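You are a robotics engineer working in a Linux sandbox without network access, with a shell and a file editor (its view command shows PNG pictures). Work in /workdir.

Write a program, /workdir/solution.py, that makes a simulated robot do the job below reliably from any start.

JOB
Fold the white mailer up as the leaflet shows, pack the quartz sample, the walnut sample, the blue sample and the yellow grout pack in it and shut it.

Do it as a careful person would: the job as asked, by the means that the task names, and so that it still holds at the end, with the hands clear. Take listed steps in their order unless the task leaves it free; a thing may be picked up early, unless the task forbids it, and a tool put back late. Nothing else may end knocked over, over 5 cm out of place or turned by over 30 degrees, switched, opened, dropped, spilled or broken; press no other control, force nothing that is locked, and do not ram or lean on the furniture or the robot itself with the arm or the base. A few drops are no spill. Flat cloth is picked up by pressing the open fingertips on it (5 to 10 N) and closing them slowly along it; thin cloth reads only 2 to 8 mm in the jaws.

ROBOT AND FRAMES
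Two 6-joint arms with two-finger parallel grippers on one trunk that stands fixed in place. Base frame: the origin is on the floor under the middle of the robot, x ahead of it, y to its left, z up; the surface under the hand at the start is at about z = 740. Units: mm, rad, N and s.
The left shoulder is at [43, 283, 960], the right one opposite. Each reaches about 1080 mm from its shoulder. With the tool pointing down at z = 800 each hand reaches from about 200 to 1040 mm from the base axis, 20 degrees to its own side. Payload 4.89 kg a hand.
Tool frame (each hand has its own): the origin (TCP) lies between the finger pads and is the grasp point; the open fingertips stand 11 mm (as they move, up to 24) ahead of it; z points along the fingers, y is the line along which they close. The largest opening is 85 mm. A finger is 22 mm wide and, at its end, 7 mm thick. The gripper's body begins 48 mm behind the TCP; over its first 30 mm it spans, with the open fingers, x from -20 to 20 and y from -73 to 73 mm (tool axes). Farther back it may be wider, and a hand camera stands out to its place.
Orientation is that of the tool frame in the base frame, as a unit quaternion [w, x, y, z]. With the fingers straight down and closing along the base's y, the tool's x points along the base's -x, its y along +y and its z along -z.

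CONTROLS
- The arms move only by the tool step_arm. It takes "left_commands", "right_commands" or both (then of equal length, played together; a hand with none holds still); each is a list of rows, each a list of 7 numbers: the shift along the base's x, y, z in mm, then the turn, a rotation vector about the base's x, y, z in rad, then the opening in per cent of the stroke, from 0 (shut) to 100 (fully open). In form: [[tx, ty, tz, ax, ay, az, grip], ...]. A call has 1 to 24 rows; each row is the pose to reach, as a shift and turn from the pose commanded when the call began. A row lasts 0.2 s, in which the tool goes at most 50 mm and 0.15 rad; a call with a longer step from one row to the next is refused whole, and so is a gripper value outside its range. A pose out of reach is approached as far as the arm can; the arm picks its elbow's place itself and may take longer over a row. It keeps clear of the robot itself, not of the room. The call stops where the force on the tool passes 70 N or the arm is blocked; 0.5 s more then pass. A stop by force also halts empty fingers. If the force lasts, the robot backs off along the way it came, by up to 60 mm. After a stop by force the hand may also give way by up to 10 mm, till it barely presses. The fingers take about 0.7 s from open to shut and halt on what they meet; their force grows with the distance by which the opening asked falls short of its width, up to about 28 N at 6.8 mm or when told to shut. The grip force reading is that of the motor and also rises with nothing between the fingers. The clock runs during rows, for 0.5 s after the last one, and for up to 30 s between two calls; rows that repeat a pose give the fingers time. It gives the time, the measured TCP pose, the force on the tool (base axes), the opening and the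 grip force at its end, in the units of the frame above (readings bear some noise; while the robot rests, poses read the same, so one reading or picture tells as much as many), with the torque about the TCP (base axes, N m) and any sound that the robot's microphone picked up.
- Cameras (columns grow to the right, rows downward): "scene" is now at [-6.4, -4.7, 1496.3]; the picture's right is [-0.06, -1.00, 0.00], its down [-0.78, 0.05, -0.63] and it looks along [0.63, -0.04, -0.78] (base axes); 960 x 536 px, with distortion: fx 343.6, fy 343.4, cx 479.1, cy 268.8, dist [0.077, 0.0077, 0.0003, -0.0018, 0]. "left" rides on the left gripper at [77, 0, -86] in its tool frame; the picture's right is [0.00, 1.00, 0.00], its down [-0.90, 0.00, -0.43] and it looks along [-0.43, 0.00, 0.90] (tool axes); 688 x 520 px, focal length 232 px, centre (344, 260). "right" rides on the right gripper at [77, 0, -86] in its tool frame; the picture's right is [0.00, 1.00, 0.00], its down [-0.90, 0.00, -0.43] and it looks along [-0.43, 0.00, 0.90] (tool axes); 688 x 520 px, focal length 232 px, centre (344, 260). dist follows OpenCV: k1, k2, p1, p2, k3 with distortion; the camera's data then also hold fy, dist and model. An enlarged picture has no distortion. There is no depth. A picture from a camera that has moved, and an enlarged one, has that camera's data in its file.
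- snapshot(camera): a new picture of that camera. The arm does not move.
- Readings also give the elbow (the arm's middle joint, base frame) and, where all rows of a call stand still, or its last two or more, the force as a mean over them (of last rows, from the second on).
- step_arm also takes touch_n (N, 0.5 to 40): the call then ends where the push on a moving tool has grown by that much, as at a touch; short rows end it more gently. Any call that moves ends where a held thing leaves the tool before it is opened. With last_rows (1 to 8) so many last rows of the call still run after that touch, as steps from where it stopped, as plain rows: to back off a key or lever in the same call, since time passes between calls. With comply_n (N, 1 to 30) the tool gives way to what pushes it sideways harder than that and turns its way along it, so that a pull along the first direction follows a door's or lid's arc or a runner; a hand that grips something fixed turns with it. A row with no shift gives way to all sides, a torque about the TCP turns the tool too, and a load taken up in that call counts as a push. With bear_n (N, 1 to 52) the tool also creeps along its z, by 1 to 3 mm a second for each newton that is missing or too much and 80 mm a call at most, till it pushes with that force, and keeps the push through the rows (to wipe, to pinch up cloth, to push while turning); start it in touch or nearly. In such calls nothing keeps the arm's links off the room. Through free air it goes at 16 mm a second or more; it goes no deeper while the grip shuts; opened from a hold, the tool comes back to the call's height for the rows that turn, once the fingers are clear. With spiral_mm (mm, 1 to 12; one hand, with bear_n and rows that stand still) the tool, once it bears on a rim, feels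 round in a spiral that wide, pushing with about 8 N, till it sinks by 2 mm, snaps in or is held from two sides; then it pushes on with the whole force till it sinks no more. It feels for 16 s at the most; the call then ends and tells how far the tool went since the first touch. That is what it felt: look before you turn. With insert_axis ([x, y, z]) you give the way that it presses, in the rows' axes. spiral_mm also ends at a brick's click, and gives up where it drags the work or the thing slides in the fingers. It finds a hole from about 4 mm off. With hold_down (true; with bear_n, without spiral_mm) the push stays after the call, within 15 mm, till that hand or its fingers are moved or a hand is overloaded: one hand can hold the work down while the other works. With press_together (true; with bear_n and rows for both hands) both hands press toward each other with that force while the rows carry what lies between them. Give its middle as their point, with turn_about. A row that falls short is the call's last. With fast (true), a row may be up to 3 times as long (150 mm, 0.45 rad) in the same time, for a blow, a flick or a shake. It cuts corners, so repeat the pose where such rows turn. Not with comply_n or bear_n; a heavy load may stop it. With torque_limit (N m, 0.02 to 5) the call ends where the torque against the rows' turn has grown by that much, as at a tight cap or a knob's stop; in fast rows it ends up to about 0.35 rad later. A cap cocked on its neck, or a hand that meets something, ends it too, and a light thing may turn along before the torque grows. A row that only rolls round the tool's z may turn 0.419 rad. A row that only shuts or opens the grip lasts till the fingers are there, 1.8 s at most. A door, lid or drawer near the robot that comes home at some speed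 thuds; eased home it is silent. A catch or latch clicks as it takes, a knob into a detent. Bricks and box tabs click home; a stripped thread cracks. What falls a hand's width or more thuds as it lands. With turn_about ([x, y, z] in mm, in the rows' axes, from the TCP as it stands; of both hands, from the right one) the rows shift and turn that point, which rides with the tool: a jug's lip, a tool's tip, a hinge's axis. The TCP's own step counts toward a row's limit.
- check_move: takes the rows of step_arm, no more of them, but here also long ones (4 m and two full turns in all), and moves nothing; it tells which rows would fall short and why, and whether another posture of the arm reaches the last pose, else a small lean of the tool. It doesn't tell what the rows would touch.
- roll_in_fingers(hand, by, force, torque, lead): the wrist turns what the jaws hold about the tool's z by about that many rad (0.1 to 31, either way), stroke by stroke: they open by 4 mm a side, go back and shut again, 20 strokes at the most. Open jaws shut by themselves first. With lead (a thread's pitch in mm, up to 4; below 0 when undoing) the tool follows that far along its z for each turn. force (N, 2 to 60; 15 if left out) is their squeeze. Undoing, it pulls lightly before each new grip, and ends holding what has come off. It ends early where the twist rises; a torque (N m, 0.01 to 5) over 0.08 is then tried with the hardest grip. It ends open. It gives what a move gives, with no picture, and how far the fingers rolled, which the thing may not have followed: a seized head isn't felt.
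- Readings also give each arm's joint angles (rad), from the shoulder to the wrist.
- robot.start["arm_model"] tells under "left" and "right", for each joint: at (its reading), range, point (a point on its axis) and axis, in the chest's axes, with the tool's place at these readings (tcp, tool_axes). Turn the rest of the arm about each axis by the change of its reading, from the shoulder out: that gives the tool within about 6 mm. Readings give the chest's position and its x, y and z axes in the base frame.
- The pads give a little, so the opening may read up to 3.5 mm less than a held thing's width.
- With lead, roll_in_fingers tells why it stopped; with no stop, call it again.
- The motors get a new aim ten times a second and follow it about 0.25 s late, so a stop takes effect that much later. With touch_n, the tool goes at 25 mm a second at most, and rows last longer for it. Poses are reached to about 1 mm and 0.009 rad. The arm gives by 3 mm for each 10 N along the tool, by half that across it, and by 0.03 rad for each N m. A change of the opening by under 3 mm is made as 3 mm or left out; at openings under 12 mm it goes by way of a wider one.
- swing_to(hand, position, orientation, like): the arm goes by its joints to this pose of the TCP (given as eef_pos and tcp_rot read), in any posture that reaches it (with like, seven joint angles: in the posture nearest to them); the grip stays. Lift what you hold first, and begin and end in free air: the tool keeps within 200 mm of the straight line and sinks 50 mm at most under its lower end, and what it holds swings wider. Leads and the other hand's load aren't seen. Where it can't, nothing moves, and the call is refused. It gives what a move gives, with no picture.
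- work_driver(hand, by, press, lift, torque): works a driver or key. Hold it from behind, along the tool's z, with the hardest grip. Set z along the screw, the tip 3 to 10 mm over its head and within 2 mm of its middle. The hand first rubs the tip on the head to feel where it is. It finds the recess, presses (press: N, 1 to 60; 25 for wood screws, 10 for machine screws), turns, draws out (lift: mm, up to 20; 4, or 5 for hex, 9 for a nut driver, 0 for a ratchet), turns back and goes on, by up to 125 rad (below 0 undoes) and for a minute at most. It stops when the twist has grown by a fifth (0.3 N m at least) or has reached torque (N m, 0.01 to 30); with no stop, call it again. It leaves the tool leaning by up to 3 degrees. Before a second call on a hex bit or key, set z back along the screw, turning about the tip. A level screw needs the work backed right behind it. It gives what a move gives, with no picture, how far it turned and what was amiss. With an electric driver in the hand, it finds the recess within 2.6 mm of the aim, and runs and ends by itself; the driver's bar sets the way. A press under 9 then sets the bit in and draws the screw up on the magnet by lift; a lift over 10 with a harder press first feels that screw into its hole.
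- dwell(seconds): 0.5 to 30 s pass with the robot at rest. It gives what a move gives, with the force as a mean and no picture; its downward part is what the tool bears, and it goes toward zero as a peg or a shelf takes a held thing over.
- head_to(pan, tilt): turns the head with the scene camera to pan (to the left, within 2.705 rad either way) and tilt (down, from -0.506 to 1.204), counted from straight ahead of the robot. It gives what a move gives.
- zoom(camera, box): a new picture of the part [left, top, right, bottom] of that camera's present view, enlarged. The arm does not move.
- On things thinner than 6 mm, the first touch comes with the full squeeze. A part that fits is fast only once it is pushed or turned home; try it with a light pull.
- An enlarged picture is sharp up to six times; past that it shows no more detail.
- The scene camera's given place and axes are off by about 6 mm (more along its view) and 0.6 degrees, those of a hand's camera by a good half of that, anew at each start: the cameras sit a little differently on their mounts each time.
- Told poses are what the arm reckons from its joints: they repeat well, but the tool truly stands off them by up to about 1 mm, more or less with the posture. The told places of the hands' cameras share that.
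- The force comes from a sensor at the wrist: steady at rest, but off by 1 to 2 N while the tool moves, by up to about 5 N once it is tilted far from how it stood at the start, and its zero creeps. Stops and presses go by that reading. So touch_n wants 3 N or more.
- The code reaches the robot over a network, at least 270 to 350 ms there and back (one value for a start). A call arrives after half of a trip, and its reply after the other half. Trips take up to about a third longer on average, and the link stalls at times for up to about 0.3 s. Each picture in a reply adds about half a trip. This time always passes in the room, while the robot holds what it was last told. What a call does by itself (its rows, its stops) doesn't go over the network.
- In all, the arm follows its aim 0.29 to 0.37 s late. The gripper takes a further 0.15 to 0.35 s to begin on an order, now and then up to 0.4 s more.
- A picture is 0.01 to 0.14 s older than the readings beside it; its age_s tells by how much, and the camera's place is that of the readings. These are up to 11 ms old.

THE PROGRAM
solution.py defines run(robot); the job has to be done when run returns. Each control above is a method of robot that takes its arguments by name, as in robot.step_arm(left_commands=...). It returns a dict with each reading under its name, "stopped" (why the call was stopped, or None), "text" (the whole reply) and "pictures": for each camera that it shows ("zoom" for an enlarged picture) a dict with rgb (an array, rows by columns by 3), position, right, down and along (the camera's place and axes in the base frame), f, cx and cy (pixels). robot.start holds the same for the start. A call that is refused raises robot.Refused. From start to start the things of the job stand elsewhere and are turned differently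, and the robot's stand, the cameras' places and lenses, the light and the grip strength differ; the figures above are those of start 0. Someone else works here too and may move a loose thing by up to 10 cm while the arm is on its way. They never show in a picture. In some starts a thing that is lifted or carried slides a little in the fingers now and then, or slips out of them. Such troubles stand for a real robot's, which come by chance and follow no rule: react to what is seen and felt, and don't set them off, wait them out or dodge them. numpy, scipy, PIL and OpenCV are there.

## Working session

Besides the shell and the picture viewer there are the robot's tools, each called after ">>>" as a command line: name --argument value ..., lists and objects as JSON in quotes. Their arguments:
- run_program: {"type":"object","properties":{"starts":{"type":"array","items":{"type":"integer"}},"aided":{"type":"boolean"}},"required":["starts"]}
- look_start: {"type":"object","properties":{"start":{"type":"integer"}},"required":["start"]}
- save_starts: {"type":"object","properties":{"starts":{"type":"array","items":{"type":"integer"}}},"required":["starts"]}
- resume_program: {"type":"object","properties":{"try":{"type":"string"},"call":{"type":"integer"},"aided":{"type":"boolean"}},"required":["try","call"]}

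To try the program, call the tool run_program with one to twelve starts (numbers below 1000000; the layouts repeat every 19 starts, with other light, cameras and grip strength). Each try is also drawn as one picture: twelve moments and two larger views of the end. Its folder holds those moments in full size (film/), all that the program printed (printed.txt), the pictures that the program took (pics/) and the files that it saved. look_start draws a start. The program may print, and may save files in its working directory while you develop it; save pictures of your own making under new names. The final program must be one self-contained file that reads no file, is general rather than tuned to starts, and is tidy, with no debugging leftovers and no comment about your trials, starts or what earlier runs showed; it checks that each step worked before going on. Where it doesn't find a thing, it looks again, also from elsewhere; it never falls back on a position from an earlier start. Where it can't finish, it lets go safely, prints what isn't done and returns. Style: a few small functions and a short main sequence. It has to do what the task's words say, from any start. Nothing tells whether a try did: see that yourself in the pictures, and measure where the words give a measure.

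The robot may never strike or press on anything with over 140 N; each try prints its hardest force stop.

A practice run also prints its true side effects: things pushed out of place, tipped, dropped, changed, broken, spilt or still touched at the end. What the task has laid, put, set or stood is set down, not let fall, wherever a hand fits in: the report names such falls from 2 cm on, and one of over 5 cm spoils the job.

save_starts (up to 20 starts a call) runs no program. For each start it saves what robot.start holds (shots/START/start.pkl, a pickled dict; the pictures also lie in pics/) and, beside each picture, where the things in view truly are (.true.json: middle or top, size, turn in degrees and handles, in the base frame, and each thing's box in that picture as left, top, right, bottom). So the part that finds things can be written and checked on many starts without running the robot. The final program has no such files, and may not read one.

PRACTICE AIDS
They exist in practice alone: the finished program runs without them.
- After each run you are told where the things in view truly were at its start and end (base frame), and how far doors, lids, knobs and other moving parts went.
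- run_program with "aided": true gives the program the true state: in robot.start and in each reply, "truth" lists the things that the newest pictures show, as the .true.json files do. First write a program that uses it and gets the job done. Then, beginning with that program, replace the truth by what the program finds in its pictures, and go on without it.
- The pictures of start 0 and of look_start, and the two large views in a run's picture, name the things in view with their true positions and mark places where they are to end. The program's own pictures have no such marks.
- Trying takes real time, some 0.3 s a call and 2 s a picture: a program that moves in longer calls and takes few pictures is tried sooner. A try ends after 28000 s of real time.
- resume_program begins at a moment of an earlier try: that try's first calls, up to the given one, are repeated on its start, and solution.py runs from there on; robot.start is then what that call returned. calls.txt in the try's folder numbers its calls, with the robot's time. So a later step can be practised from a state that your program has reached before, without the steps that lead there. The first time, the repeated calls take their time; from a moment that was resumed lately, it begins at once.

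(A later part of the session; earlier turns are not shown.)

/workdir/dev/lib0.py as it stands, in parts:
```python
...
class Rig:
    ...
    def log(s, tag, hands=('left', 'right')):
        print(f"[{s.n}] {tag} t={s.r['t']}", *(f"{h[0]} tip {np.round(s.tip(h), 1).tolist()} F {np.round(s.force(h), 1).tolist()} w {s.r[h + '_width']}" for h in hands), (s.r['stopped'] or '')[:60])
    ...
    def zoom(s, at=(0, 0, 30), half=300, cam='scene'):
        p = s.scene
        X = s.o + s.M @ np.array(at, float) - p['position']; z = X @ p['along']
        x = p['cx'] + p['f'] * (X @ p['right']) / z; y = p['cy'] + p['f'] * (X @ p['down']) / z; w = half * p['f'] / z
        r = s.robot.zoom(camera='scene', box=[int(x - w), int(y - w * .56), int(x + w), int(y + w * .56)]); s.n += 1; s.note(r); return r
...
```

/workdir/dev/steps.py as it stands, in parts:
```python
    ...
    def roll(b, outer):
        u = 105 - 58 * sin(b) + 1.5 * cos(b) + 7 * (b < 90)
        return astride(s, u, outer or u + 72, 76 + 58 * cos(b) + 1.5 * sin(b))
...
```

View /workdir/pics/m1.png

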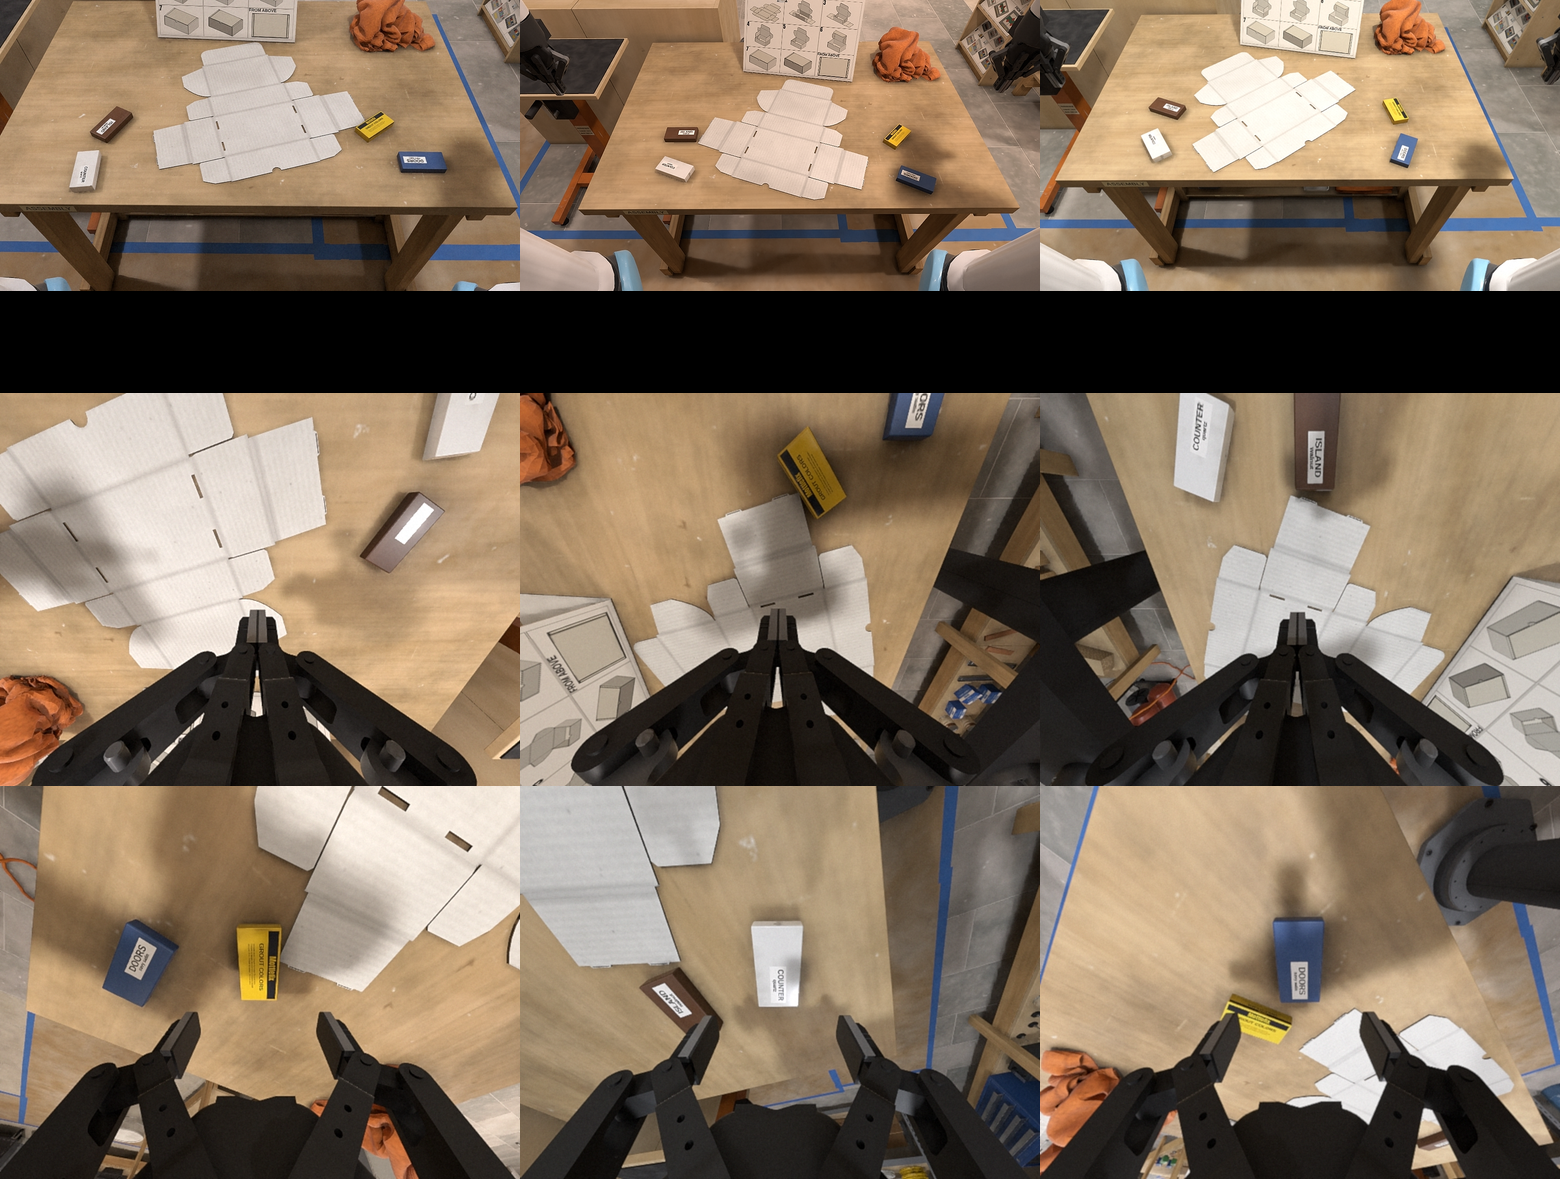

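```bash
mkdir -p /workdir/src && cd /workdir && cat > src/a_head.py <<'E'
"""Folds a roll-end mailer from its flat blank, packs four samples in it and shuts it.

Places are given in the mailer's frame: u to the right, v toward the lid, z up from the table.
A side s is -1 (left) or 1 (right), an end e is -1 (front) or 1 (back). Angles are in degrees.
"""
from collections import defaultdict

import cv2
import numpy as np
from scipy.spatial.transform import Rotation

TABLE = 740.0
U, V, Z = np.eye(3)
SIDES = (-1, 1)
HAND = {-1: 'left', 1: 'right'}


class Failed(Exception):
    """A step did not work, and trying again did not help."""


def vec(*parts):
    return np.array(parts, float)


def unit(v):
    return v / np.linalg.norm(v, axis=-1, keepdims=True)


def sin(a):
    return np.sin(np.radians(a))


def cos(a):
    return np.cos(np.radians(a))


def turn(axis, a):
    return cv2.Rodrigues(np.radians(a) * axis)[0]

E
cat > src/b_shapes.py <<'E'

# ---------------------------------------------------------------- shapes

def blank_panels():
    """The panels of the blank: name -> (parent, point of its crease, way out from it, outline)."""
    def whole(half):
        return half + [(-u, v) for u, v in half[::-1]]

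    def side(s, e, outline):
        return [(s * u, e * v) for u, v in outline]

    panels = {
        'base': (None, 0 * U, V, whole([(108.3, -66.5), (108.3, 66.5)])),
        ('wall', -1): ('base', -66.5 * V, -V, whole([(105, -66.5), (105, -139.3)])),
        ('wall', 1): ('base', 66.5 * V, V, whole([(105, 66.5), (105, 139.6)])),
        'lid': (('wall', 1), 139.6 * V, V, whole([(97.3, 139.6), (97.3, 268)])),
        'tuck': ('lid', 268 * V, V, whole([(92, 268), (92, 320), (88, 330), (77, 335)]))}
    for s in SIDES:
        for e in SIDES:
            panels['ear', s, e] = (('wall', e), s * 105 * U, s * U, side(
                s, e, [(105, 69.5), (166, 69.5), (166, 121), (140, 134), (105, 136)]))
        panels['outer', s] = ('base', s * 108.3 * U, s * U, side(
            s, 1, [(108.3, -66.5), (181.3, -66.5), (181.3, 66.5), (108.3, 66.5)]))
        panels['top', s] = (('outer', s), s * 181.3 * U, s * U, side(
            s, 1, [(181.3, -66.5), (188.1, -66.5), (188.1, 66.5), (181.3, 66.5)]))
        panels['inner', s] = (('top', s), s * 188.1 * U, s * U, side(
            s, 1, [(188.1, -62.5), (258, -60.5), (258, 60.5), (188.1, 62.5)]))
        panels['wing', s] = ('lid', s * 97.3 * U, s * U, side(
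            s, 1, [(97.3, 141), (110, 144), (125, 153), (140, 168), (160, 196), (160, 239), (97.3, 261)]))
    return panels


PANELS = blank_panels()


def within(outline, points):
    """Which of the points lie in the convex outline."""
    a = np.array(outline, float)
    along, to = np.roll(a, -1, 0) - a, points[:, None, :2] - a
    cross = along[:, 0] * to[..., 1] - along[:, 1] * to[..., 0]
    return (cross >= 0).all(1) | (cross <= 0).all(1)


def rim(outline, spacing=5):
    """Points along a convex outline, with the ways along it and out of it."""
    corners = np.pad(np.array(outline, float), ((0, 0), (0, 1)))
    rows = []
    for a, b in zip(corners, np.roll(corners, -1, 0)):
        n, along = int(np.linalg.norm(b - a) / spacing), unit(b - a)
        out = np.cross(along, Z)
        out *= np.sign(out @ (a - corners.mean(0)))
        rows += [(a + (b - a) * (k + .5) / n, along, out) for k in range(n)]
    return np.array(rows)


RIMS = {name: rim(panel[3]) for name, panel in PANELS.items()}


def stand(state):
    """Axes and origin of a thing that lies at x, y, yaw."""
    return turn(Z, state['yaw']), vec(state['x'], state['y'], TABLE + state['z'])


class Mailer:
    """The mailer's shape; a state holds its place and the angle of each panel."""

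    @staticmethod
    def parts(state):
        """Axes and origin of each panel's middle plane."""
        R, o = stand(state)
        parts = {None: (R, o + 1.5 * Z)}
        for name, (parent, crease, out, _) in PANELS.items():
            (R, o), T = parts[parent], turn(np.cross(out, Z), state[name])
            parts[name] = (R @ T, o + R @ (crease - T @ crease))
        del parts[None]
        return parts

    @staticmethod
    def depth(parts, eye, points):
        """How far behind each point the ray from the eye first meets card."""
        ray = unit(points - eye)
        first = np.full(len(points), np.inf)
        for name, (R, o) in parts.items():
            start, way = (eye - o) @ R, ray @ R
            t = -start[2] / np.where(abs(way[:, 2]) < 1e-6, 1e-6, way[:, 2])
            hit = (t > 0) & within(PANELS[name][3], start + t[:, None] * way)
            first[hit] = np.minimum(first[hit], t[hit])
        return first - np.linalg.norm(points - eye, axis=1)

    def edges(self, state, eye):
        """The outlines that show from the eye, for each panel in its own axes."""
        parts = self.parts(state)
        rims = np.concatenate([RIMS[name] @ R.T + np.outer(U, o) for name, (R, o) in parts.items()])
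        shows = (self.depth(parts, eye, rims[:, 0] - 2 * rims[:, 2]) > -2) & (
            self.depth(parts, eye, rims[:, 0] + 4.5 * rims[:, 2]) > 12)
        edges = {}
        for name, (R, o) in parts.items():
            mine, shows = np.split(shows, [len(RIMS[name])])
            edges[name] = RIMS[name][mine] + np.outer(U, 1.5 * np.sign((eye - o) @ R[:, 2]) * Z)
        return edges

    @staticmethod
    def likeness(view):
        """High on white card, lit or shaded, and low on wood and on cut edges."""
        return view.log @ vec(-.6, 0, 1)

E
cat > src/c_vision.py <<'E'

# ---------------------------------------------------------------- seeing

class View:
    """A picture without distortion; mounts holds how its camera sits off its told place."""

    def __init__(self, picture, camera, mounts):
        self.camera, self.mounts, self.f = camera, mounts, picture['f']
        self.centre = vec(picture['cx'], picture['cy'])
        self.told = np.array([picture[k] for k in ('right', 'down', 'along')]).T, vec(*picture['position'])
        rgb = np.asarray(picture['rgb'], np.float32)
        self.log = np.log(cv2.GaussianBlur(rgb, (0, 0), 1.0) + 8)
        self.size = vec(rgb.shape[1], rgb.shape[0] if camera == 'scene' else self.centre[1] + .1 * self.f)

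    def pose(self):
        off = vec(*(self.mounts[self.camera, k] for k in range(6)))
        R, o = self.told
        return R @ turn(off[3:], 1), o + R @ off[:3]

    def project(self, points):
        R, o = self.pose()
        p = (points - o) @ R
        return self.centre + self.f * p[..., :2] / np.maximum(p[..., 2:], 1)

    def sample(self, image, pixels):
        """The image at the pixels, and NaN outside the part that is free of the hand."""
        flat = pixels.reshape(-1, pixels.shape[-2], 2).astype(np.float32)
        found = cv2.remap(image.astype(np.float32), flat, None, cv2.INTER_LINEAR).reshape(pixels.shape[:-1] + image.shape[2:])
        found[((pixels < 1) | (pixels > self.size - 2)).any(-1)] = np.nan
        return found


def placed(shape, state, edges):
    parts = shape.parts(state)
    return np.concatenate([rows @ parts[name][0].T + np.outer(U, parts[name][1]) for name, rows in edges.items()])


def outline_in(view, rows):
    """Pixels of edge points, their outward normals, and the pixels that a mm takes there."""
    at = view.project(rows[..., 0, :])
    along, out = (view.project(rows[..., 0, :] + rows[..., k, :]) - at for k in (1, 2))
    normal = unit(along[..., ::-1] * (1, -1))
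    normal *= np.sign((normal * out).sum(-1, keepdims=True))
    return at, normal, view.f / np.linalg.norm(rows[..., 0, :] - view.pose()[1], axis=-1)


def contrast(view, image, rows, width):
    """For each edge point from -1 to 1: how clearly the image falls off across it."""
    at, normal, scale = outline_in(view, rows)
    step = normal * scale[..., None] * width
    return np.nan_to_num(np.tanh((view.sample(image, at - step) - view.sample(image, at + step)) / .15))


def search(view, shape, state, reach, swing, width=9):
    """Moves the state to the best place within reach (mm) and swing (degrees); gives its score."""
    image = cv2.GaussianBlur(shape.likeness(view), (0, 0), width * view.f / np.linalg.norm(view.pose()[1] - stand(state)[1]) / 3)
    shifts = np.pad(np.mgrid[-reach:reach + 1:width, -reach:reach + 1:width].reshape(2, -1).T, ((0, 0), (0, 1)))
    best = (-1, 0, 0 * U)
    for yaw in state['yaw'] + np.arange(-swing, swing + .1, 20 * width / shape.radius):
        trial = defaultdict(float, state, yaw=yaw)
        rows = placed(shape, trial, shape.edges(trial, view.pose()[1]))
        rows = rows[::1 + len(rows) // 120] + shifts[:, None, None] * U[:, None]
        scores = contrast(view, image, rows, width * .8).mean(1)
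        best = max(best, (scores.max(), yaw, shifts[scores.argmax()]), key=lambda b: b[0])
    state.update(x=state['x'] + best[2][0], y=state['y'] + best[2][1], yaw=best[1])
    return best[0]


def scan(view, shape, state, name, angles):
    """Sets the panel to that one of the angles at which the picture shows its edges best."""
    image = cv2.GaussianBlur(shape.likeness(view), (0, 0), 1.5)

    def score(a):
        state[name] = a
        return (contrast(view, image, placed(shape, state, shape.edges(state, view.pose()[1])), 2.5) - .25).sum()
    state[name] = max(angles, key=score)


def match(view, image, rows, reach):
    """For each edge point: the pixel of the picture's nearest edge, its normal, its scale, a weight."""
    at, normal, scale = outline_in(view, rows)
    t = np.arange(-reach - .5, reach + .6, .25)
    profile = view.sample(image, at[:, None] + (normal * scale[:, None])[:, None] * t[:, None])
    fall = np.nan_to_num(profile[:, :-2] - profile[:, 2:]) * 2 / np.minimum(scale, 1.3)[:, None]
    peak = (fall[:, 1:-1] >= fall[:, :-2]) & (fall[:, 1:-1] > fall[:, 2:]) & (fall[:, 1:-1] > .025)
    merit = np.sqrt(np.where(peak, fall[:, 1:-1], 0)) * np.exp(-(t[2:-2] / reach) ** 2)
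    return at + normal * (scale * t[2:-2][merit.argmax(1)])[:, None], normal, scale, np.minimum(merit.max(1) / .25, 1)


def fit(views, shape, state, slack, reaches=(9, 6, 4, 3, 2)):
    """Draws the shape's edges onto those in the views. slack names what may change, and by about how
    much: keys of the state or of the cameras' mounts. Gives the share of the edges that were found."""
    homes = [views[0].mounts if key in views[0].mounts else state for key in slack]
    first, sigma = vec(*(home[key] for home, key in zip(homes, slack))), vec(*slack.values())
    images, x = [shape.likeness(view) for view in views], first.copy()

    def misses(x):
        for home, key, value in zip(homes, slack, x):
            home[key] = value
        return np.concatenate([((view.project(placed(shape, state, e)[:, 0]) - m[0]) * m[1]).sum(1) / m[2]
                               for view, e, m in zip(views, edges, matches)])
    for reach in reaches:
        edges = [shape.edges(state, view.pose()[1]) for view in views]
        matches = [match(view, image, placed(shape, state, e), reach) for view, image, e in zip(views, images, edges)]
        sure, miss = np.concatenate([m[3] for m in matches]), misses(x)
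        slope = np.array([(misses(x + d) - miss) / .01 for d in .01 * np.eye(len(x))]).T
        step = 0 * x
        for _ in range(6):
            weight = .2 * sure / (1 + ((miss + slope @ step) / (reach / 3)) ** 2) ** 2
            step = np.linalg.solve((slope.T * weight) @ slope + np.diag(sigma ** -2),
                                   (first - x) / sigma ** 2 - (slope.T * weight) @ miss)
        x += step
        miss = misses(x)
    inside = np.concatenate([~np.isnan(view.sample(image, m[0])) for view, image, m in zip(views, images, matches)])
    return ((sure > .3) & (abs(miss) < 1.2)).sum() / max(inside.sum(), 1)

E
sed -i 's/    """The mailer.s shape; a state holds its place and the angle of each panel."""/&\n    radius = 60/' src/b_shapes.py
cat > dev/vt.py <<'E'
import json, glob, sys, time, numpy as np, cv2
from PIL import Image
exec(''.join(open(f'/workdir/src/{n}.py').read() for n in ('a_head','b_shapes','c_vision')))
def new_mounts(): return {(c,k):0. for c in ('scene','left','right') for k in range(6)}
def load(f, mounts):
    p=json.load(open(f.replace('.png','.json'))); p['rgb']=np.array(Image.open(f).convert('RGB'))
    cam='scene' if p['position'][2]>1400 else ('left' if 'left' in f else 'right')
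    v=View(p,cam,mounts); v.rgb=p['rgb']; return v
def draw(v, shape, state, k=1.5):
    im=cv2.resize(v.rgb,None,fx=k,fy=k,interpolation=cv2.INTER_CUBIC)
    rows=placed(shape,state,shape.edges(state,v.pose()[1])); at,n,sc=outline_in(v,rows)
    m=match(v,shape.likeness(v),rows,2)
    for p,q,w in zip(at,m[0],m[3]):
        ok=w>.3 and np.linalg.norm(p-q)<1.2*sc.mean()
        cv2.circle(im,tuple(((p+.5)*k*16-8).astype(int).tolist()),24,(0,200,0) if ok else (255,0,0),-1,cv2.LINE_AA,4)
    return im
def pics(run,kind): return sorted(glob.glob(f'/workdir/runs/{run}/pics/*{kind}.png'))
def truth(s): return {t['name']:t for c in ('scene','left','right') for t in json.load(open(f'/workdir/shots/{s}/pics/000_{c}.true.json'))['things']}
E
cat > dev/t1.py <<'E'
from vt import *
M=Mailer(); out={}
for s in (18,3,7,10,13,15):
    run=f'035_start{s}'; mounts=new_mounts(); t0=time.time()
    wide,near=[load(f,mounts) for f in pics(run,'zoom')]
    st=defaultdict(float,x=650,y=0,yaw=-90)
    sc=search(wide,M,st,180,180,12); t1=time.time()
    q=fit([near],M,st,{'x':20,'y':20,'yaw':5},(14,9,6,4)); a=dict(st)
    hands=[load(f,mounts) for c in ('left','right') for f in pics(run,c)[1:3]]
    q1=fit(hands,M,st,{'x':20,'y':20,'yaw':5},(14,9))
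    slack={'x':20,'y':20,'yaw':5}|{(c,k):(6 if k<3 else .6)/(1 if c=='scene' else 1.7) for c,k in mounts}
    q2=fit([near]+hands,M,st,slack,(14,9,6,4,3,2,2))
    T=truth(s)['white mailer']
    print(s,round(sc,2),round(q,2),round(q1,2),round(q2,2),[round(a[k],1) for k in('x','y','yaw')],[round(st[k],1) for k in('x','y','yaw')],T['centre'][:2],T['yaw'],round(t1-t0,1),round(time.time()-t1,1))
    print('    ',np.round([[mounts[c,k] for k in range(6)] for c in ('scene','left','right')],1).tolist())
    out[s]=(dict(st),mounts)
    if s==3: Image.fromarray(draw(near,M,st,1.7)).save('/workdir/pics/o1.png')
import pickle; pickle.dump(out,open('/workdir/dev/cal.pkl','wb'))
E
cd dev && python3 t1.py 2>&1 | sed 's/np.float64//g'
```

```text
18 0.91 0.45 0.36 0.88 [(598.2), (89.6), (-84.3)] [(590.8), (89.8), (-83.7)] [591.0, 89.0] -84.0 2.4 1.0
     [[0.2, 5.8, 5.9, -0.0, -0.2, -0.2], [-0.8, 0.3, 6.3, 0.0, 0.1, 0.2], [0.6, 0.9, -1.8, -0.0, -0.1, -0.0]]
3 0.93 0.56 0.32 0.82 [(660.8), (-8.6), (-74.0)] [(663.9), (5.6), (-73.6)] [664.0, 4.0] -74.0 2.4 1.0
     [[2.1, -1.4, 12.0, 0.1, -0.8, -0.4], [1.4, -0.5, -1.3, 0.0, 0.1, 0.2], [-1.0, 2.2, -3.4, -0.0, 0.3, -0.5]]
7 0.93 0.32 0.3 0.81 [(587.2), (-12.9), (-108.9)] [(590.5), (-5.6), (-109.4)] [590.0, -5.0] -109.0 2.4 1.0
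     [[-1.6, -2.9, 18.3, 0.0, -0.1, 0.4], [2.3, -1.3, -2.2, 0.1, -0.2, 0.4], [4.2, 1.9, -5.0, -0.0, 0.1, 0.0]]
10 0.88 0.35 0.21 0.83 [(682.8), (-140.9), (-111.7)] [(675.1), (-125.2), (-112.0)] [675.0, -125.0] -112.0 2.5 1.0
     [[-3.4, -2.6, 11.2, -0.6, -0.4, 0.4], [1.2, -1.3, 6.7, 0.1, 0.2, 0.3], [2.9, 0.8, 1.0, -0.1, 0.0, 0.4]]
13 0.92 0.36 0.36 0.91 [(624.5), (-61.7), (-84.5)] [(610.8), (-72.7), (-83.6)] [609.0, -73.0] -84.0 2.4 1.0
     [[3.5, 4.5, 5.5, -0.5, 0.3, -0.6], [-0.9, 1.5, 2.0, 0.1, -0.3, -0.0], [1.9, 0.8, -0.2, 0.0, -0.1, 0.2]]
15 0.91 0.51 0.17 0.88 [(719.4), (58.8), (-52.1)] [(719.6), (69.4), (-52.0)] [720.0, 68.0] -52.0 2.4 1.0
     [[-3.2, -1.9, 10.6, -0.1, -0.6, 0.3], [-4.1, 3.2, 2.1, 0.1, 0.5, -0.0], [1.3, 1.5, -1.9, -0.0, 0.5, -0.2]]
```

View /workdir/pics/o1.png

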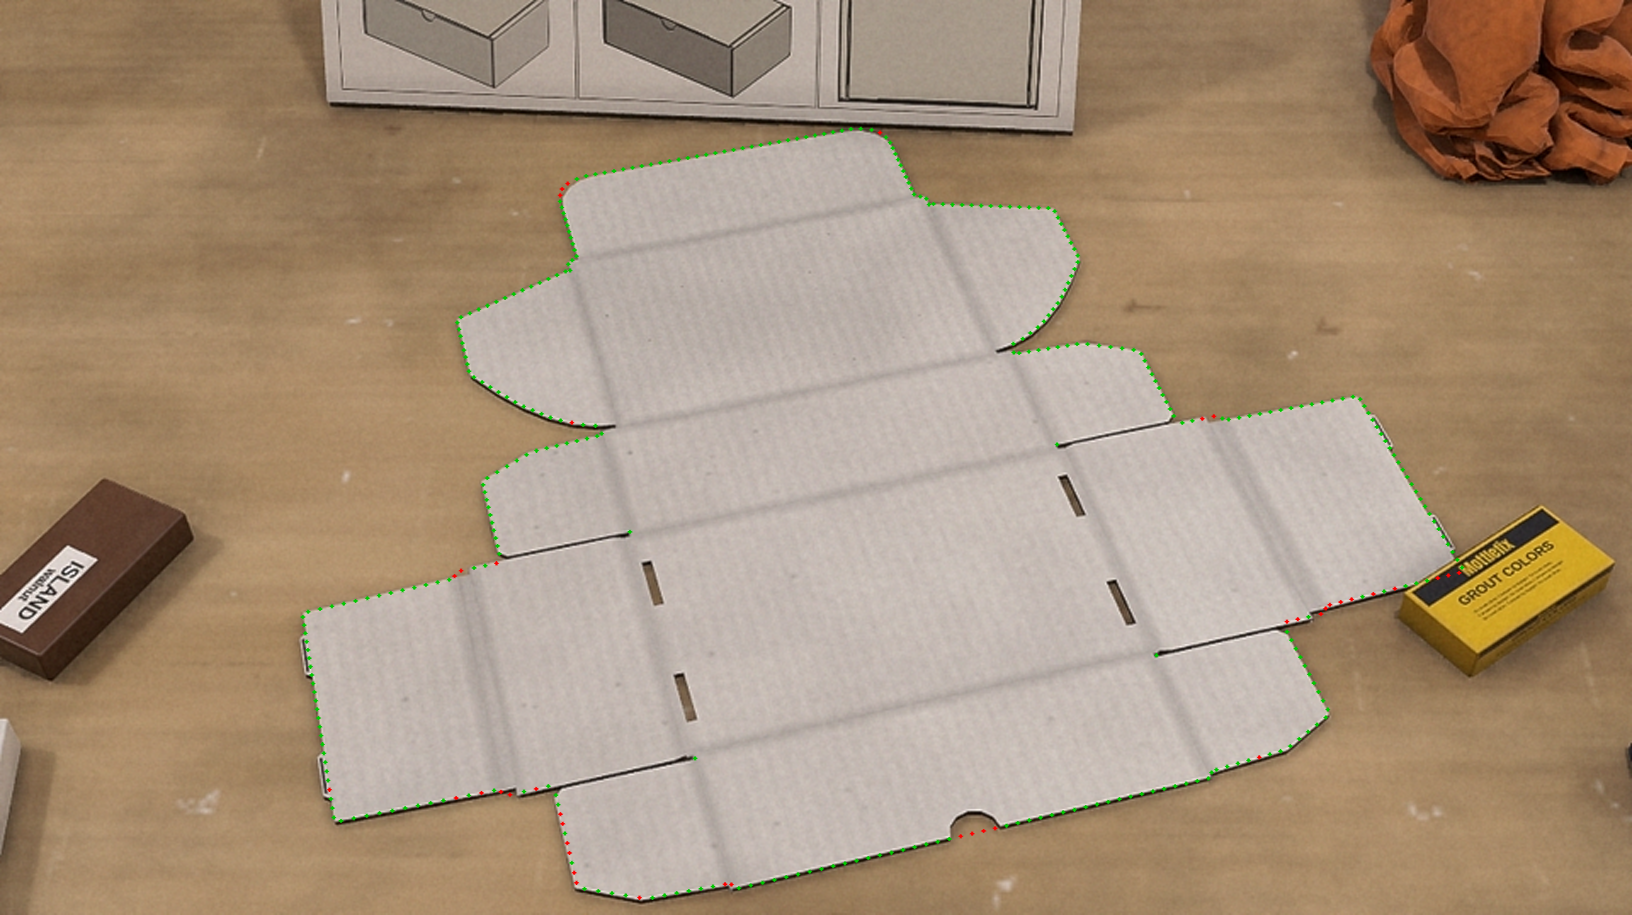

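```bash
cd /workdir/dev && cat > t2.py <<'E'
from vt import *
import pickle
M=Mailer(); cal=pickle.load(open('cal.pkl','rb')); R=defaultdict(list)
for s,(st,mounts) in cal.items():
    st=defaultdict(float,st); run=f'035_start{s}'
    vs=[load(pics(run,'zoom')[1],mounts)]+[load(f,mounts) for c in ('left','right') for f in pics(run,c)[1:3]]
    for v in vs:
        E=M.edges(st,v.pose()[1])
        for name,rows in E.items():
            if not len(rows): continue
            W=placed(M,st,{name:rows}); at,n,sc=outline_in(v,W); m=match(v,M.likeness(v),W,3)
            per=((v.project(W[:,0]+W[:,2])-at)*n).sum(1); d=((m[0]-at)*n).sum(1)/per
            facing=(W[:,2]*(v.pose()[1]-W[:,0])).sum(1)>0
            for r,dd,w,fc in zip(rows,d,m[3],facing):
                if w>.4:
                    nm=name if isinstance(name,str) else (name[0] if name[0]!='wall' else name)
                    o=r[2].copy(); o[0]*=np.sign(r[0,0]) 
                    if nm in('ear','outer','inner','top'): o[1]*=np.sign(r[0,1])
                    R[str(nm),tuple(np.round(o[:2],2).tolist())].append((dd,v.camera=='scene',fc))
for k in sorted(R):
    a=np.array(R[k])
    if len(a)>12: print(k,len(a),[ (round(float(np.median(b[:,0])),1) if len(b)>3 else None) for sc in (1,0) for fc in (0,1) for b in [a[(a[:,1]==sc)&(a[:,2]==fc)]]])
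E
python3 t2.py
```

```text
("('wall', -1)", (0.0, -1.0)) 667 [None, 0.0, -0.1, None]
("('wall', -1)", (1.0, 0.0)) 62 [0.0, 0.5, -0.3, 0.5]
("('wall', 1)", (1.0, 0.0)) 61 [-0.2, 0.3, -0.5, 0.0]
('ear', (0.06, 1.0)) 443 [0.7, 0.9, 0.2, 0.5]
('ear', (0.45, 0.89)) 320 [0.7, 0.6, 0.4, 0.0]
('ear', (1.0, -0.0)) 712 [0.3, 0.5, 0.2, 0.5]
('inner', (0.03, 1.0)) 958 [0.6, 0.9, 0.5, 0.0]
('inner', (1.0, -0.0)) 834 [0.0, -0.5, 0.2, None]
('lid', (0.0, 1.0)) 19 [0.0, None, 0.0, None]
('lid', (1.0, 0.0)) 38 [0.1, 0.2, None, 0.2]
('outer', (-0.0, 1.0)) 250 [1.0, 1.8, 0.7, 0.5]
('top', (-0.0, 1.0)) 70 [-2.6, -2.4, -1.5, -0.5]
('top', (1.0, 0.0)) 23 [0.3, None, -0.2, None]
('tuck', (0.0, 1.0)) 281 [-0.4, None, -0.2, None]
('tuck', (0.41, 0.91)) 35 [-1.8, None, -1.0, None]
('tuck', (0.93, 0.37)) 37 [-1.6, None, None, -0.9]
('tuck', (1.0, 0.0)) 190 [0.2, 0.0, 0.1, 0.0]
('wing', (0.23, -0.97)) 28 [None, 0.7, None, 0.3]
('wing', (0.33, 0.94)) 270 [0.3, None, 0.0, None]
('wing', (0.51, -0.86)) 84 [None, 0.9, None, 0.5]
('wing', (0.71, -0.71)) 114 [None, 1.0, -0.1, 1.0]
('wing', (0.81, -0.58)) 154 [None, 1.0, 0.1, 0.7]
('wing', (1.0, 0.0)) 184 [0.2, 0.2, 0.2, 0.0]
```

```bash
cd /workdir && python3 - <<'E'
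p='src/b_shapes.py'; s=open(p).read()
s=s.replace("[(92, 268), (92, 320), (88, 330), (77, 335)]","[(92, 268), (92, 317), (87, 329), (74, 335)]")
s=s.replace("[(105, 69.5), (166, 69.5), (166, 121), (140, 134), (105, 136)]","[(105, 69.5), (166.5, 69.5), (166.5, 121.5), (140, 134.7), (105, 136.7)]")
s=s.replace("[(108.3, -66.5), (181.3, -66.5), (181.3, 66.5), (108.3, 66.5)]","[(108.3, -67.5), (181.3, -67.5), (181.3, 67.5), (108.3, 67.5)]")
s=s.replace("[(181.3, -66.5), (188.1, -66.5), (188.1, 66.5), (181.3, 66.5)]","[(181.3, -64), (188.1, -64), (188.1, 64), (181.3, 64)]")
s=s.replace("[(188.1, -62.5), (258, -60.5), (258, 60.5), (188.1, 62.5)]","[(188.1, -63), (258.2, -61.2), (258.2, 61.2), (188.1, 63)]")
s=s.replace("[(97.3, 141), (110, 144), (125, 153), (140, 168), (160, 196), (160, 239), (97.3, 261)]","[(97.3, 140.5), (110, 143.3), (125.5, 152.3), (140.7, 167.3), (160.4, 195.5), (160.4, 239), (97.3, 261.3)]")
open(p,'w').write(s)
E
cd dev && python3 t1.py 2>&1 | sed 's/np.float64//g'; python3 t2.py | tr '\n' ';'; grep -n "^      " ../runs/028_start18/printed.txt | cut -c1-150 | head -40; python3 - <<'E'
import json,glob
for r in ('035_start18',):
    print(json.load(open(f'/workdir/runs/{r}/pics/005_zoom.json')))
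E
```

```text
18 0.91 0.51 0.42 0.94 [(598.7), (89.0), (-84.2)] [(590.9), (90.0), (-83.8)] [591.0, 89.0] -84.0 2.4 1.0
     [[1.0, 5.1, 4.4, -0.1, -0.3, -0.2], [-0.0, 0.2, 6.3, 0.1, 0.1, 0.0], [-0.4, 1.1, -2.3, 0.0, -0.0, 0.1]]
3 0.95 0.68 0.36 0.9 [(660.4), (-7.4), (-74.1)] [(663.8), (5.2), (-73.5)] [664.0, 4.0] -74.0 2.4 1.0
     [[3.4, -2.5, 10.7, 0.1, -0.8, -0.6], [1.6, -0.3, -1.2, 0.1, 0.1, 0.1], [-1.5, 2.1, -3.9, -0.0, 0.3, -0.5]]
7 0.94 0.31 0.34 0.91 [(586.2), (-12.1), (-108.8)] [(590.4), (-5.4), (-109.5)] [590.0, -5.0] -109.0 2.4 1.0
     [[-1.6, -4.2, 17.2, -0.0, -0.1, 0.4], [2.5, -1.1, -3.3, 0.2, -0.2, 0.5], [3.9, 2.2, -5.0, 0.0, 0.2, 0.0]]
10 0.88 0.31 0.19 0.94 [(683.1), (-140.9), (-111.6)] [(675.0), (-125.0), (-112.1)] [675.0, -125.0] -112.0 2.4 1.0
     [[-5.3, -4.1, 9.9, -0.7, -0.3, 0.4], [1.3, -1.8, 6.1, 0.1, 0.2, 0.3], [2.1, 0.2, 1.4, -0.1, 0.2, 0.5]]
13 0.92 0.35 0.4 0.96 [(624.8), (-62.2), (-84.4)] [(610.8), (-72.8), (-83.6)] [609.0, -73.0] -84.0 2.4 1.0
     [[2.7, 3.8, 3.9, -0.6, 0.3, -0.7], [-0.5, 1.5, 1.8, 0.1, -0.3, -0.1], [1.3, 0.6, -0.6, -0.0, -0.1, 0.3]]
15 0.92 0.55 0.16 0.96 [(719.8), (58.4), (-52.0)] [(719.8), (68.9), (-51.9)] [720.0, 68.0] -52.0 2.4 1.0
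     [[-4.0, -2.7, 9.2, -0.2, -0.5, 0.2], [-3.7, 3.1, 2.1, 0.1, 0.4, -0.1], [1.2, 1.1, -1.8, 0.1, 0.6, -0.2]]
("('wall', -1)", (0.0, -1.0)) 667 [None, 0.0, -0.1, None];("('wall', -1)", (1.0, 0.0)) 63 [0.3, 0.7, 0.0, 0.4];("('wall', 1)", (1.0, 0.0)) 65 [-0.3, 0.4, -0.5, 0.2];('ear', (0.06, 1.0)) 440 [0.3, 0.3, 0.1, 0.2];('ear', (0.45, 0.9)) 322 [0.3, 0.3, 0.2, 0.2];('ear', (1.0, -0.0)) 716 [0.2, 0.2, 0.2, 0.2];('inner', (0.03, 1.0)) 1029 [0.3, 0.3, 0.2, 0.0];('inner', (1.0, -0.0)) 837 [0.0, -0.1, 0.2, None];('lid', (0.0, 1.0)) 19 [0.0, None, 0.2, None];('lid', (1.0, 0.0)) 38 [0.3, 0.4, None, 0.1];('outer', (-0.0, 1.0)) 250 [0.3, 0.6, 0.2, 0.2];('outer', (1.0, -0.0)) 78 [0.0, 0.2, 0.0, 0.2];('top', (-0.0, 1.0)) 80 [-0.6, 0.0, 0.0, 0.0];('tuck', (0.0, 1.0)) 271 [0.0, None, 0.0, None];('tuck', (0.42, 0.91)) 38 [-0.3, None, -0.3, None];('tuck', (0.92, 0.38)) 38 [-0.3, None, None, -0.2];('tuck', (1.0, 0.0)) 171 [0.5, 0.0, 0.2, 0.0];('wing', (0.22, -0.98)) 28 [None, 0.0, None, 0.0];('wing', (0.33, 0.94)) 269 [0.3, None, 0.0, None];('wing', (0.5, -0.86)) 83 [None, 0.0, None, 0.1];('wing', (0.7, -0.71)) 114 [None, 0.0, -0.2, 0.3];('wing', (0.82, -0.57)) 155 [None, 0.3, 0.1, 0.3];('wing', (1.0, 0.0)) 184 [0.0, -0.2, 0.2, 0.0];2:       ([506.0, 30.0, 742.0], -89.0, 0) {}
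5:       ([509.0, 29.0, 741.0], -88.0, 0) {'front wall': 147.2, 'left front ear': -27.9, 'right front ear': -27.9}
6:       ([509.0, 29.0, 741.0], -88.0, 0) {'front wall': 85.5, 'left front ear': -12.6, 'right front ear': -12.6}
8:       ([407.0, 0.0, 742.0], -90.0, 0) {'left front ear': -12.6, 'right front ear': -12.6}
13:       ([407.0, 0.0, 742.0], -90.0, 0) {'left front ear': -12.6, 'lid': 0.2}
15:       ([407.0, 0.0, 742.0], -90.0, 0) {'left back ear': -1.5, 'left front ear': -12.6, 'lid': 9.2, 'right front ear': -12.6}
16:       ([407.0, 0.0, 742.0], -90.0, 0) {'left back ear': -1.4, 'left front ear': -12.6, 'lid': 1.1, 'right back ear': -1.4}
18:       ([407.0, 0.0, 742.0], -90.0, 0) {'back wall': 148.6, 'front wall': 85.0, 'left back ear': -28.9, 'lid': 0.9, 'right back ear': -28.9}
19:       ([407.0, 0.0, 742.0], -90.0, 0) {'back wall': 86.0, 'left back ear': -12.0, 'left front ear': -12.6, 'lid': 0.9, 'right back ear': -12.0}
21:       ([407.0, -10.0, 741.0], -91.0, 0) {'back wall': 85.4, 'front wall': 84.9, 'left back ear': -12.0, 'left front ear': -12.6, 'lid': 0.9, 'righ
23:       ([407.0, -10.0, 741.0], -91.0, 0) {'back wall': 83.1, 'front wall': 84.9, 'left back ear': -12.0, 'left front ear': -12.6, 'right back ear':
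24:       ([407.0, -10.0, 741.0], -91.0, 0) {'back wall': 81.8, 'front wall': 84.9, 'left back ear': -12.0, 'left front ear': -12.6, 'right back ear':
26:       ([410.0, -9.0, 741.0], -89.0, 0) {'back wall': 81.7, 'front wall': 82.0, 'left back ear': -12.0, 'left front ear': -12.5, 'right back ear': 
27:       ([410.0, -10.0, 741.0], -89.0, 0) {'back wall': 81.7, 'front wall': 81.4, 'left back ear': -12.0, 'left front ear': -12.5, 'right back ear':
28:       ([410.0, -10.0, 741.0], -89.0, 0) {'back wall': 81.7, 'front wall': 81.4, 'left back ear': -12.0, 'left front ear': -12.5, 'lid': 0.9, 'righ
30:       ([410.0, -9.0, 741.0], -89.0, 0) {'back wall': 76.4, 'front wall': 81.4, 'lid': 0.6, 'right back ear': 85.2, 'right front ear': 87.9}
32:       ([410.0, -9.0, 741.0], -89.0, 0) {'back wall': 81.8, 'front wall': 81.4, 'left back ear': 142.9, 'left front ear': -12.5, 'right back ear': 
33:       ([410.0, -9.0, 741.0], -89.0, 0) {'back wall': 81.5, 'front wall': 81.4, 'left back ear': 83.4, 'right back ear': 85.2, 'right front ear': 8
35:       ([413.0, -9.0, 741.0], -91.0, 0) {'back wall': 81.4, 'front wall': 82.4, 'left back ear': 83.3, 'left front ear': 151.2, 'right back ear': 8
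36:       ([413.0, -9.0, 741.0], -91.0, 0) {'back wall': 81.4, 'front wall': 81.9, 'left back ear': 83.3, 'left front ear': 88.5, 'right back ear': 85
37:       ([412.0, -9.0, 741.0], -90.0, 0) {'back wall': 86.5, 'front wall': 86.2, 'left back ear': 83.3, 'left front ear': 88.4, 'lid': -1.4, 'right 
44:       ([408.0, -25.0, 741.0], -89.0, 0) {'back wall': 83.3, 'front wall': 70.9, 'left back ear': 85.4, 'left inner wall': 8.9, 'left outer wall': 
46:       ([408.0, -25.0, 741.0], -89.0, 0) {'back wall': 83.0, 'front wall': 70.9, 'left back ear': 90.1, 'left front ear': 92.7, 'left inner wall': 
48:       ([408.0, -25.0, 741.0], -89.0, 0) {'back wall': 82.9, 'front wall': 71.2, 'left back ear': 93.3, 'left front ear': 97.4, 'left inner wall': 
50:       ([408.0, -25.0, 741.0], -89.0, 0) {'back wall': 82.8, 'front wall': 71.5, 'left back ear': 97.4, 'left front ear': 98.0, 'left inner wall': 
53:       ([408.0, -25.0, 741.0], -89.0, 0) {'back wall': 82.5, 'front wall': 72.2, 'left back ear': 89.6, 'left front ear': 89.8, 'left inner wall': 
56:       ([409.0, -19.0, 741.0], -89.0, 0) {'back wall': 82.4, 'front wall': 73.0, 'left back ear': 89.5, 'left front ear': 89.5, 'left inner wall': 
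59:       ([408.0, -12.0, 741.0], -89.0, 0) {'back wall': 82.2, 'front wall': 73.8, 'left back ear': 89.5, 'left front ear': 89.4, 'left inner wall': 
62:       ([408.0, -10.0, 741.0], -89.0, 0) {'back wall': 82.1, 'front wall': 75.0, 'left back ear': 89.5, 'left front ear': 89.4, 'left inner wall': 
{'position': [-6.8, -0.0, 1495.6], 'right': [-0.0001, -1.0, 0.0], 'down': [-0.7829, 0.0001, -0.6221], 'along': [0.6221, 0.0, -0.7829], 'f': 1230.6, 'cx': 595.7, 'cy': 350.6, 'age_s': 0.083}
```

```bash
cd /workdir/dev && cat > t3.py <<'E'
from vt import *
import pickle
M=Mailer(); mounts=pickle.load(open('cal.pkl','rb'))[18][1]
def S(**k): return defaultdict(float,k)
ears=lambda a,es=(-1,1),ss=(-1,1):{('ear',s,e):a for s in ss for e in es}
F,B=('wall',-1),('wall',1)
box={F:90,B:90}|ears(90)|{(n,s):90 for n in('outer','top','inner') for s in(-1,1)}
cases=[('028',6,(503,30,-90),{},[],'506 30 -89'),
('028',20,(506,30,-89),{F:75}|ears(-10,(-1,)),[F],'509 29 -88 85.5'),
('028',28,(403,3,-91),{F:85}|ears(-10,(-1,)),[F],'407 0 -90 85'),
('028',61,(405,2,-90),{F:85,B:75}|ears(-10),[B,F],'407 0 -90 86'),
('028',84,(407,-5,-90),{F:85,B:85}|ears(-10)|ears(70,ss=(1,)),[('ear',1,1),('ear',1,-1),B,F],'410 -10 -89 85 88 81.7 81.4'),
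('028',115,(410,-9,-90),{F:80,B:80}|ears(75),[('ear',-1,1),('ear',-1,-1),B,F],'412 -9 -90 83 88 86.5 86.2'),
('032',215,(410,-3,-90),box,[('inner',1),('inner',-1),'lid'],'414 -8 -90'),
('033',223,(560,0,-90),box,['lid','tuck'],'570 2 -90'),
('033',286,(570,2,-90),box|{('wing',1):60},[('wing',1),'lid'],'570 2 -90 89'),
('034',325,(570,2,-90),box|{('wing',1):90,('wing',-1):90,'lid':80,'tuck':90},['lid'],'91'),
]
ims=[]
for run,n,p,ang,free,tr in cases:
    f=glob.glob(f'../runs/{run}_start18/pics/{n:03d}_zoom.png')[0]; v=load(f,mounts); t0=time.time()
    st=S(x=p[0],y=p[1],yaw=p[2]); st.update(ang)
    sc=search(v,M,st,16,4,4)
    for k in free: scan(v,M,st,k,st[k]+np.arange(-30,31,3))
    q=fit([v],M,st,{'x':10,'y':10,'yaw':3}|{k:3 for k,a in ang.items()}|{k:8 for k in free},(6,4,3,2,2))
    print(run,n,round(sc,2),round(q,2),[round(float(st[k]),1) for k in ['x','y','yaw']+free],'|',tr,round(time.time()-t0,1))
    ims.append(cv2.resize(draw(v,M,st,1),(800,448),interpolation=cv2.INTER_AREA))
Image.fromarray(np.vstack([np.hstack(ims[i:i+2]) for i in (2,4,6,8)])).save('../pics/o1.png')
E
python3 t3.py
```

```text
028 6 0.64 0.82 [506.1, 31.5, -89.0] | 506 30 -89 0.2
028 20 0.31 0.44 [509.1, 30.9, -88.2, 100.4] | 509 29 -88 85.5 0.3
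028 28 0.33 0.6 [407.6, 1.6, -89.9, 58.1] | 407 0 -90 85 0.3
028 61 0.13 0.68 [408.1, 1.7, -89.7, 86.6, 56.7] | 407 0 -90 86 0.5
028 84 0.22 0.24 [421.0, -6.3, -91.4, 83.4, 93.8, 84.0, 102.1] | 410 -10 -89 85 88 81.7 81.4 0.9
028 115 0.18 0.56 [413.0, -7.3, -90.4, 82.8, 82.5, 85.4, 87.3] | 412 -9 -90 83 88 86.5 86.2 0.9
032 215 0.39 0.61 [416.9, -6.8, -90.2, 75.0, 102.7, 0.2] | 414 -8 -90 0.7
033 223 0.44 0.73 [572.9, 3.7, -90.0, -1.1, 9.0] | 570 2 -90 0.5
033 286 0.47 0.7 [573.7, 5.6, -90.1, 89.2, 1.6] | 570 2 -90 89 0.5
034 325 0.54 0.74 [572.5, 4.6, -88.4, 92.3] | 91 0.4
```

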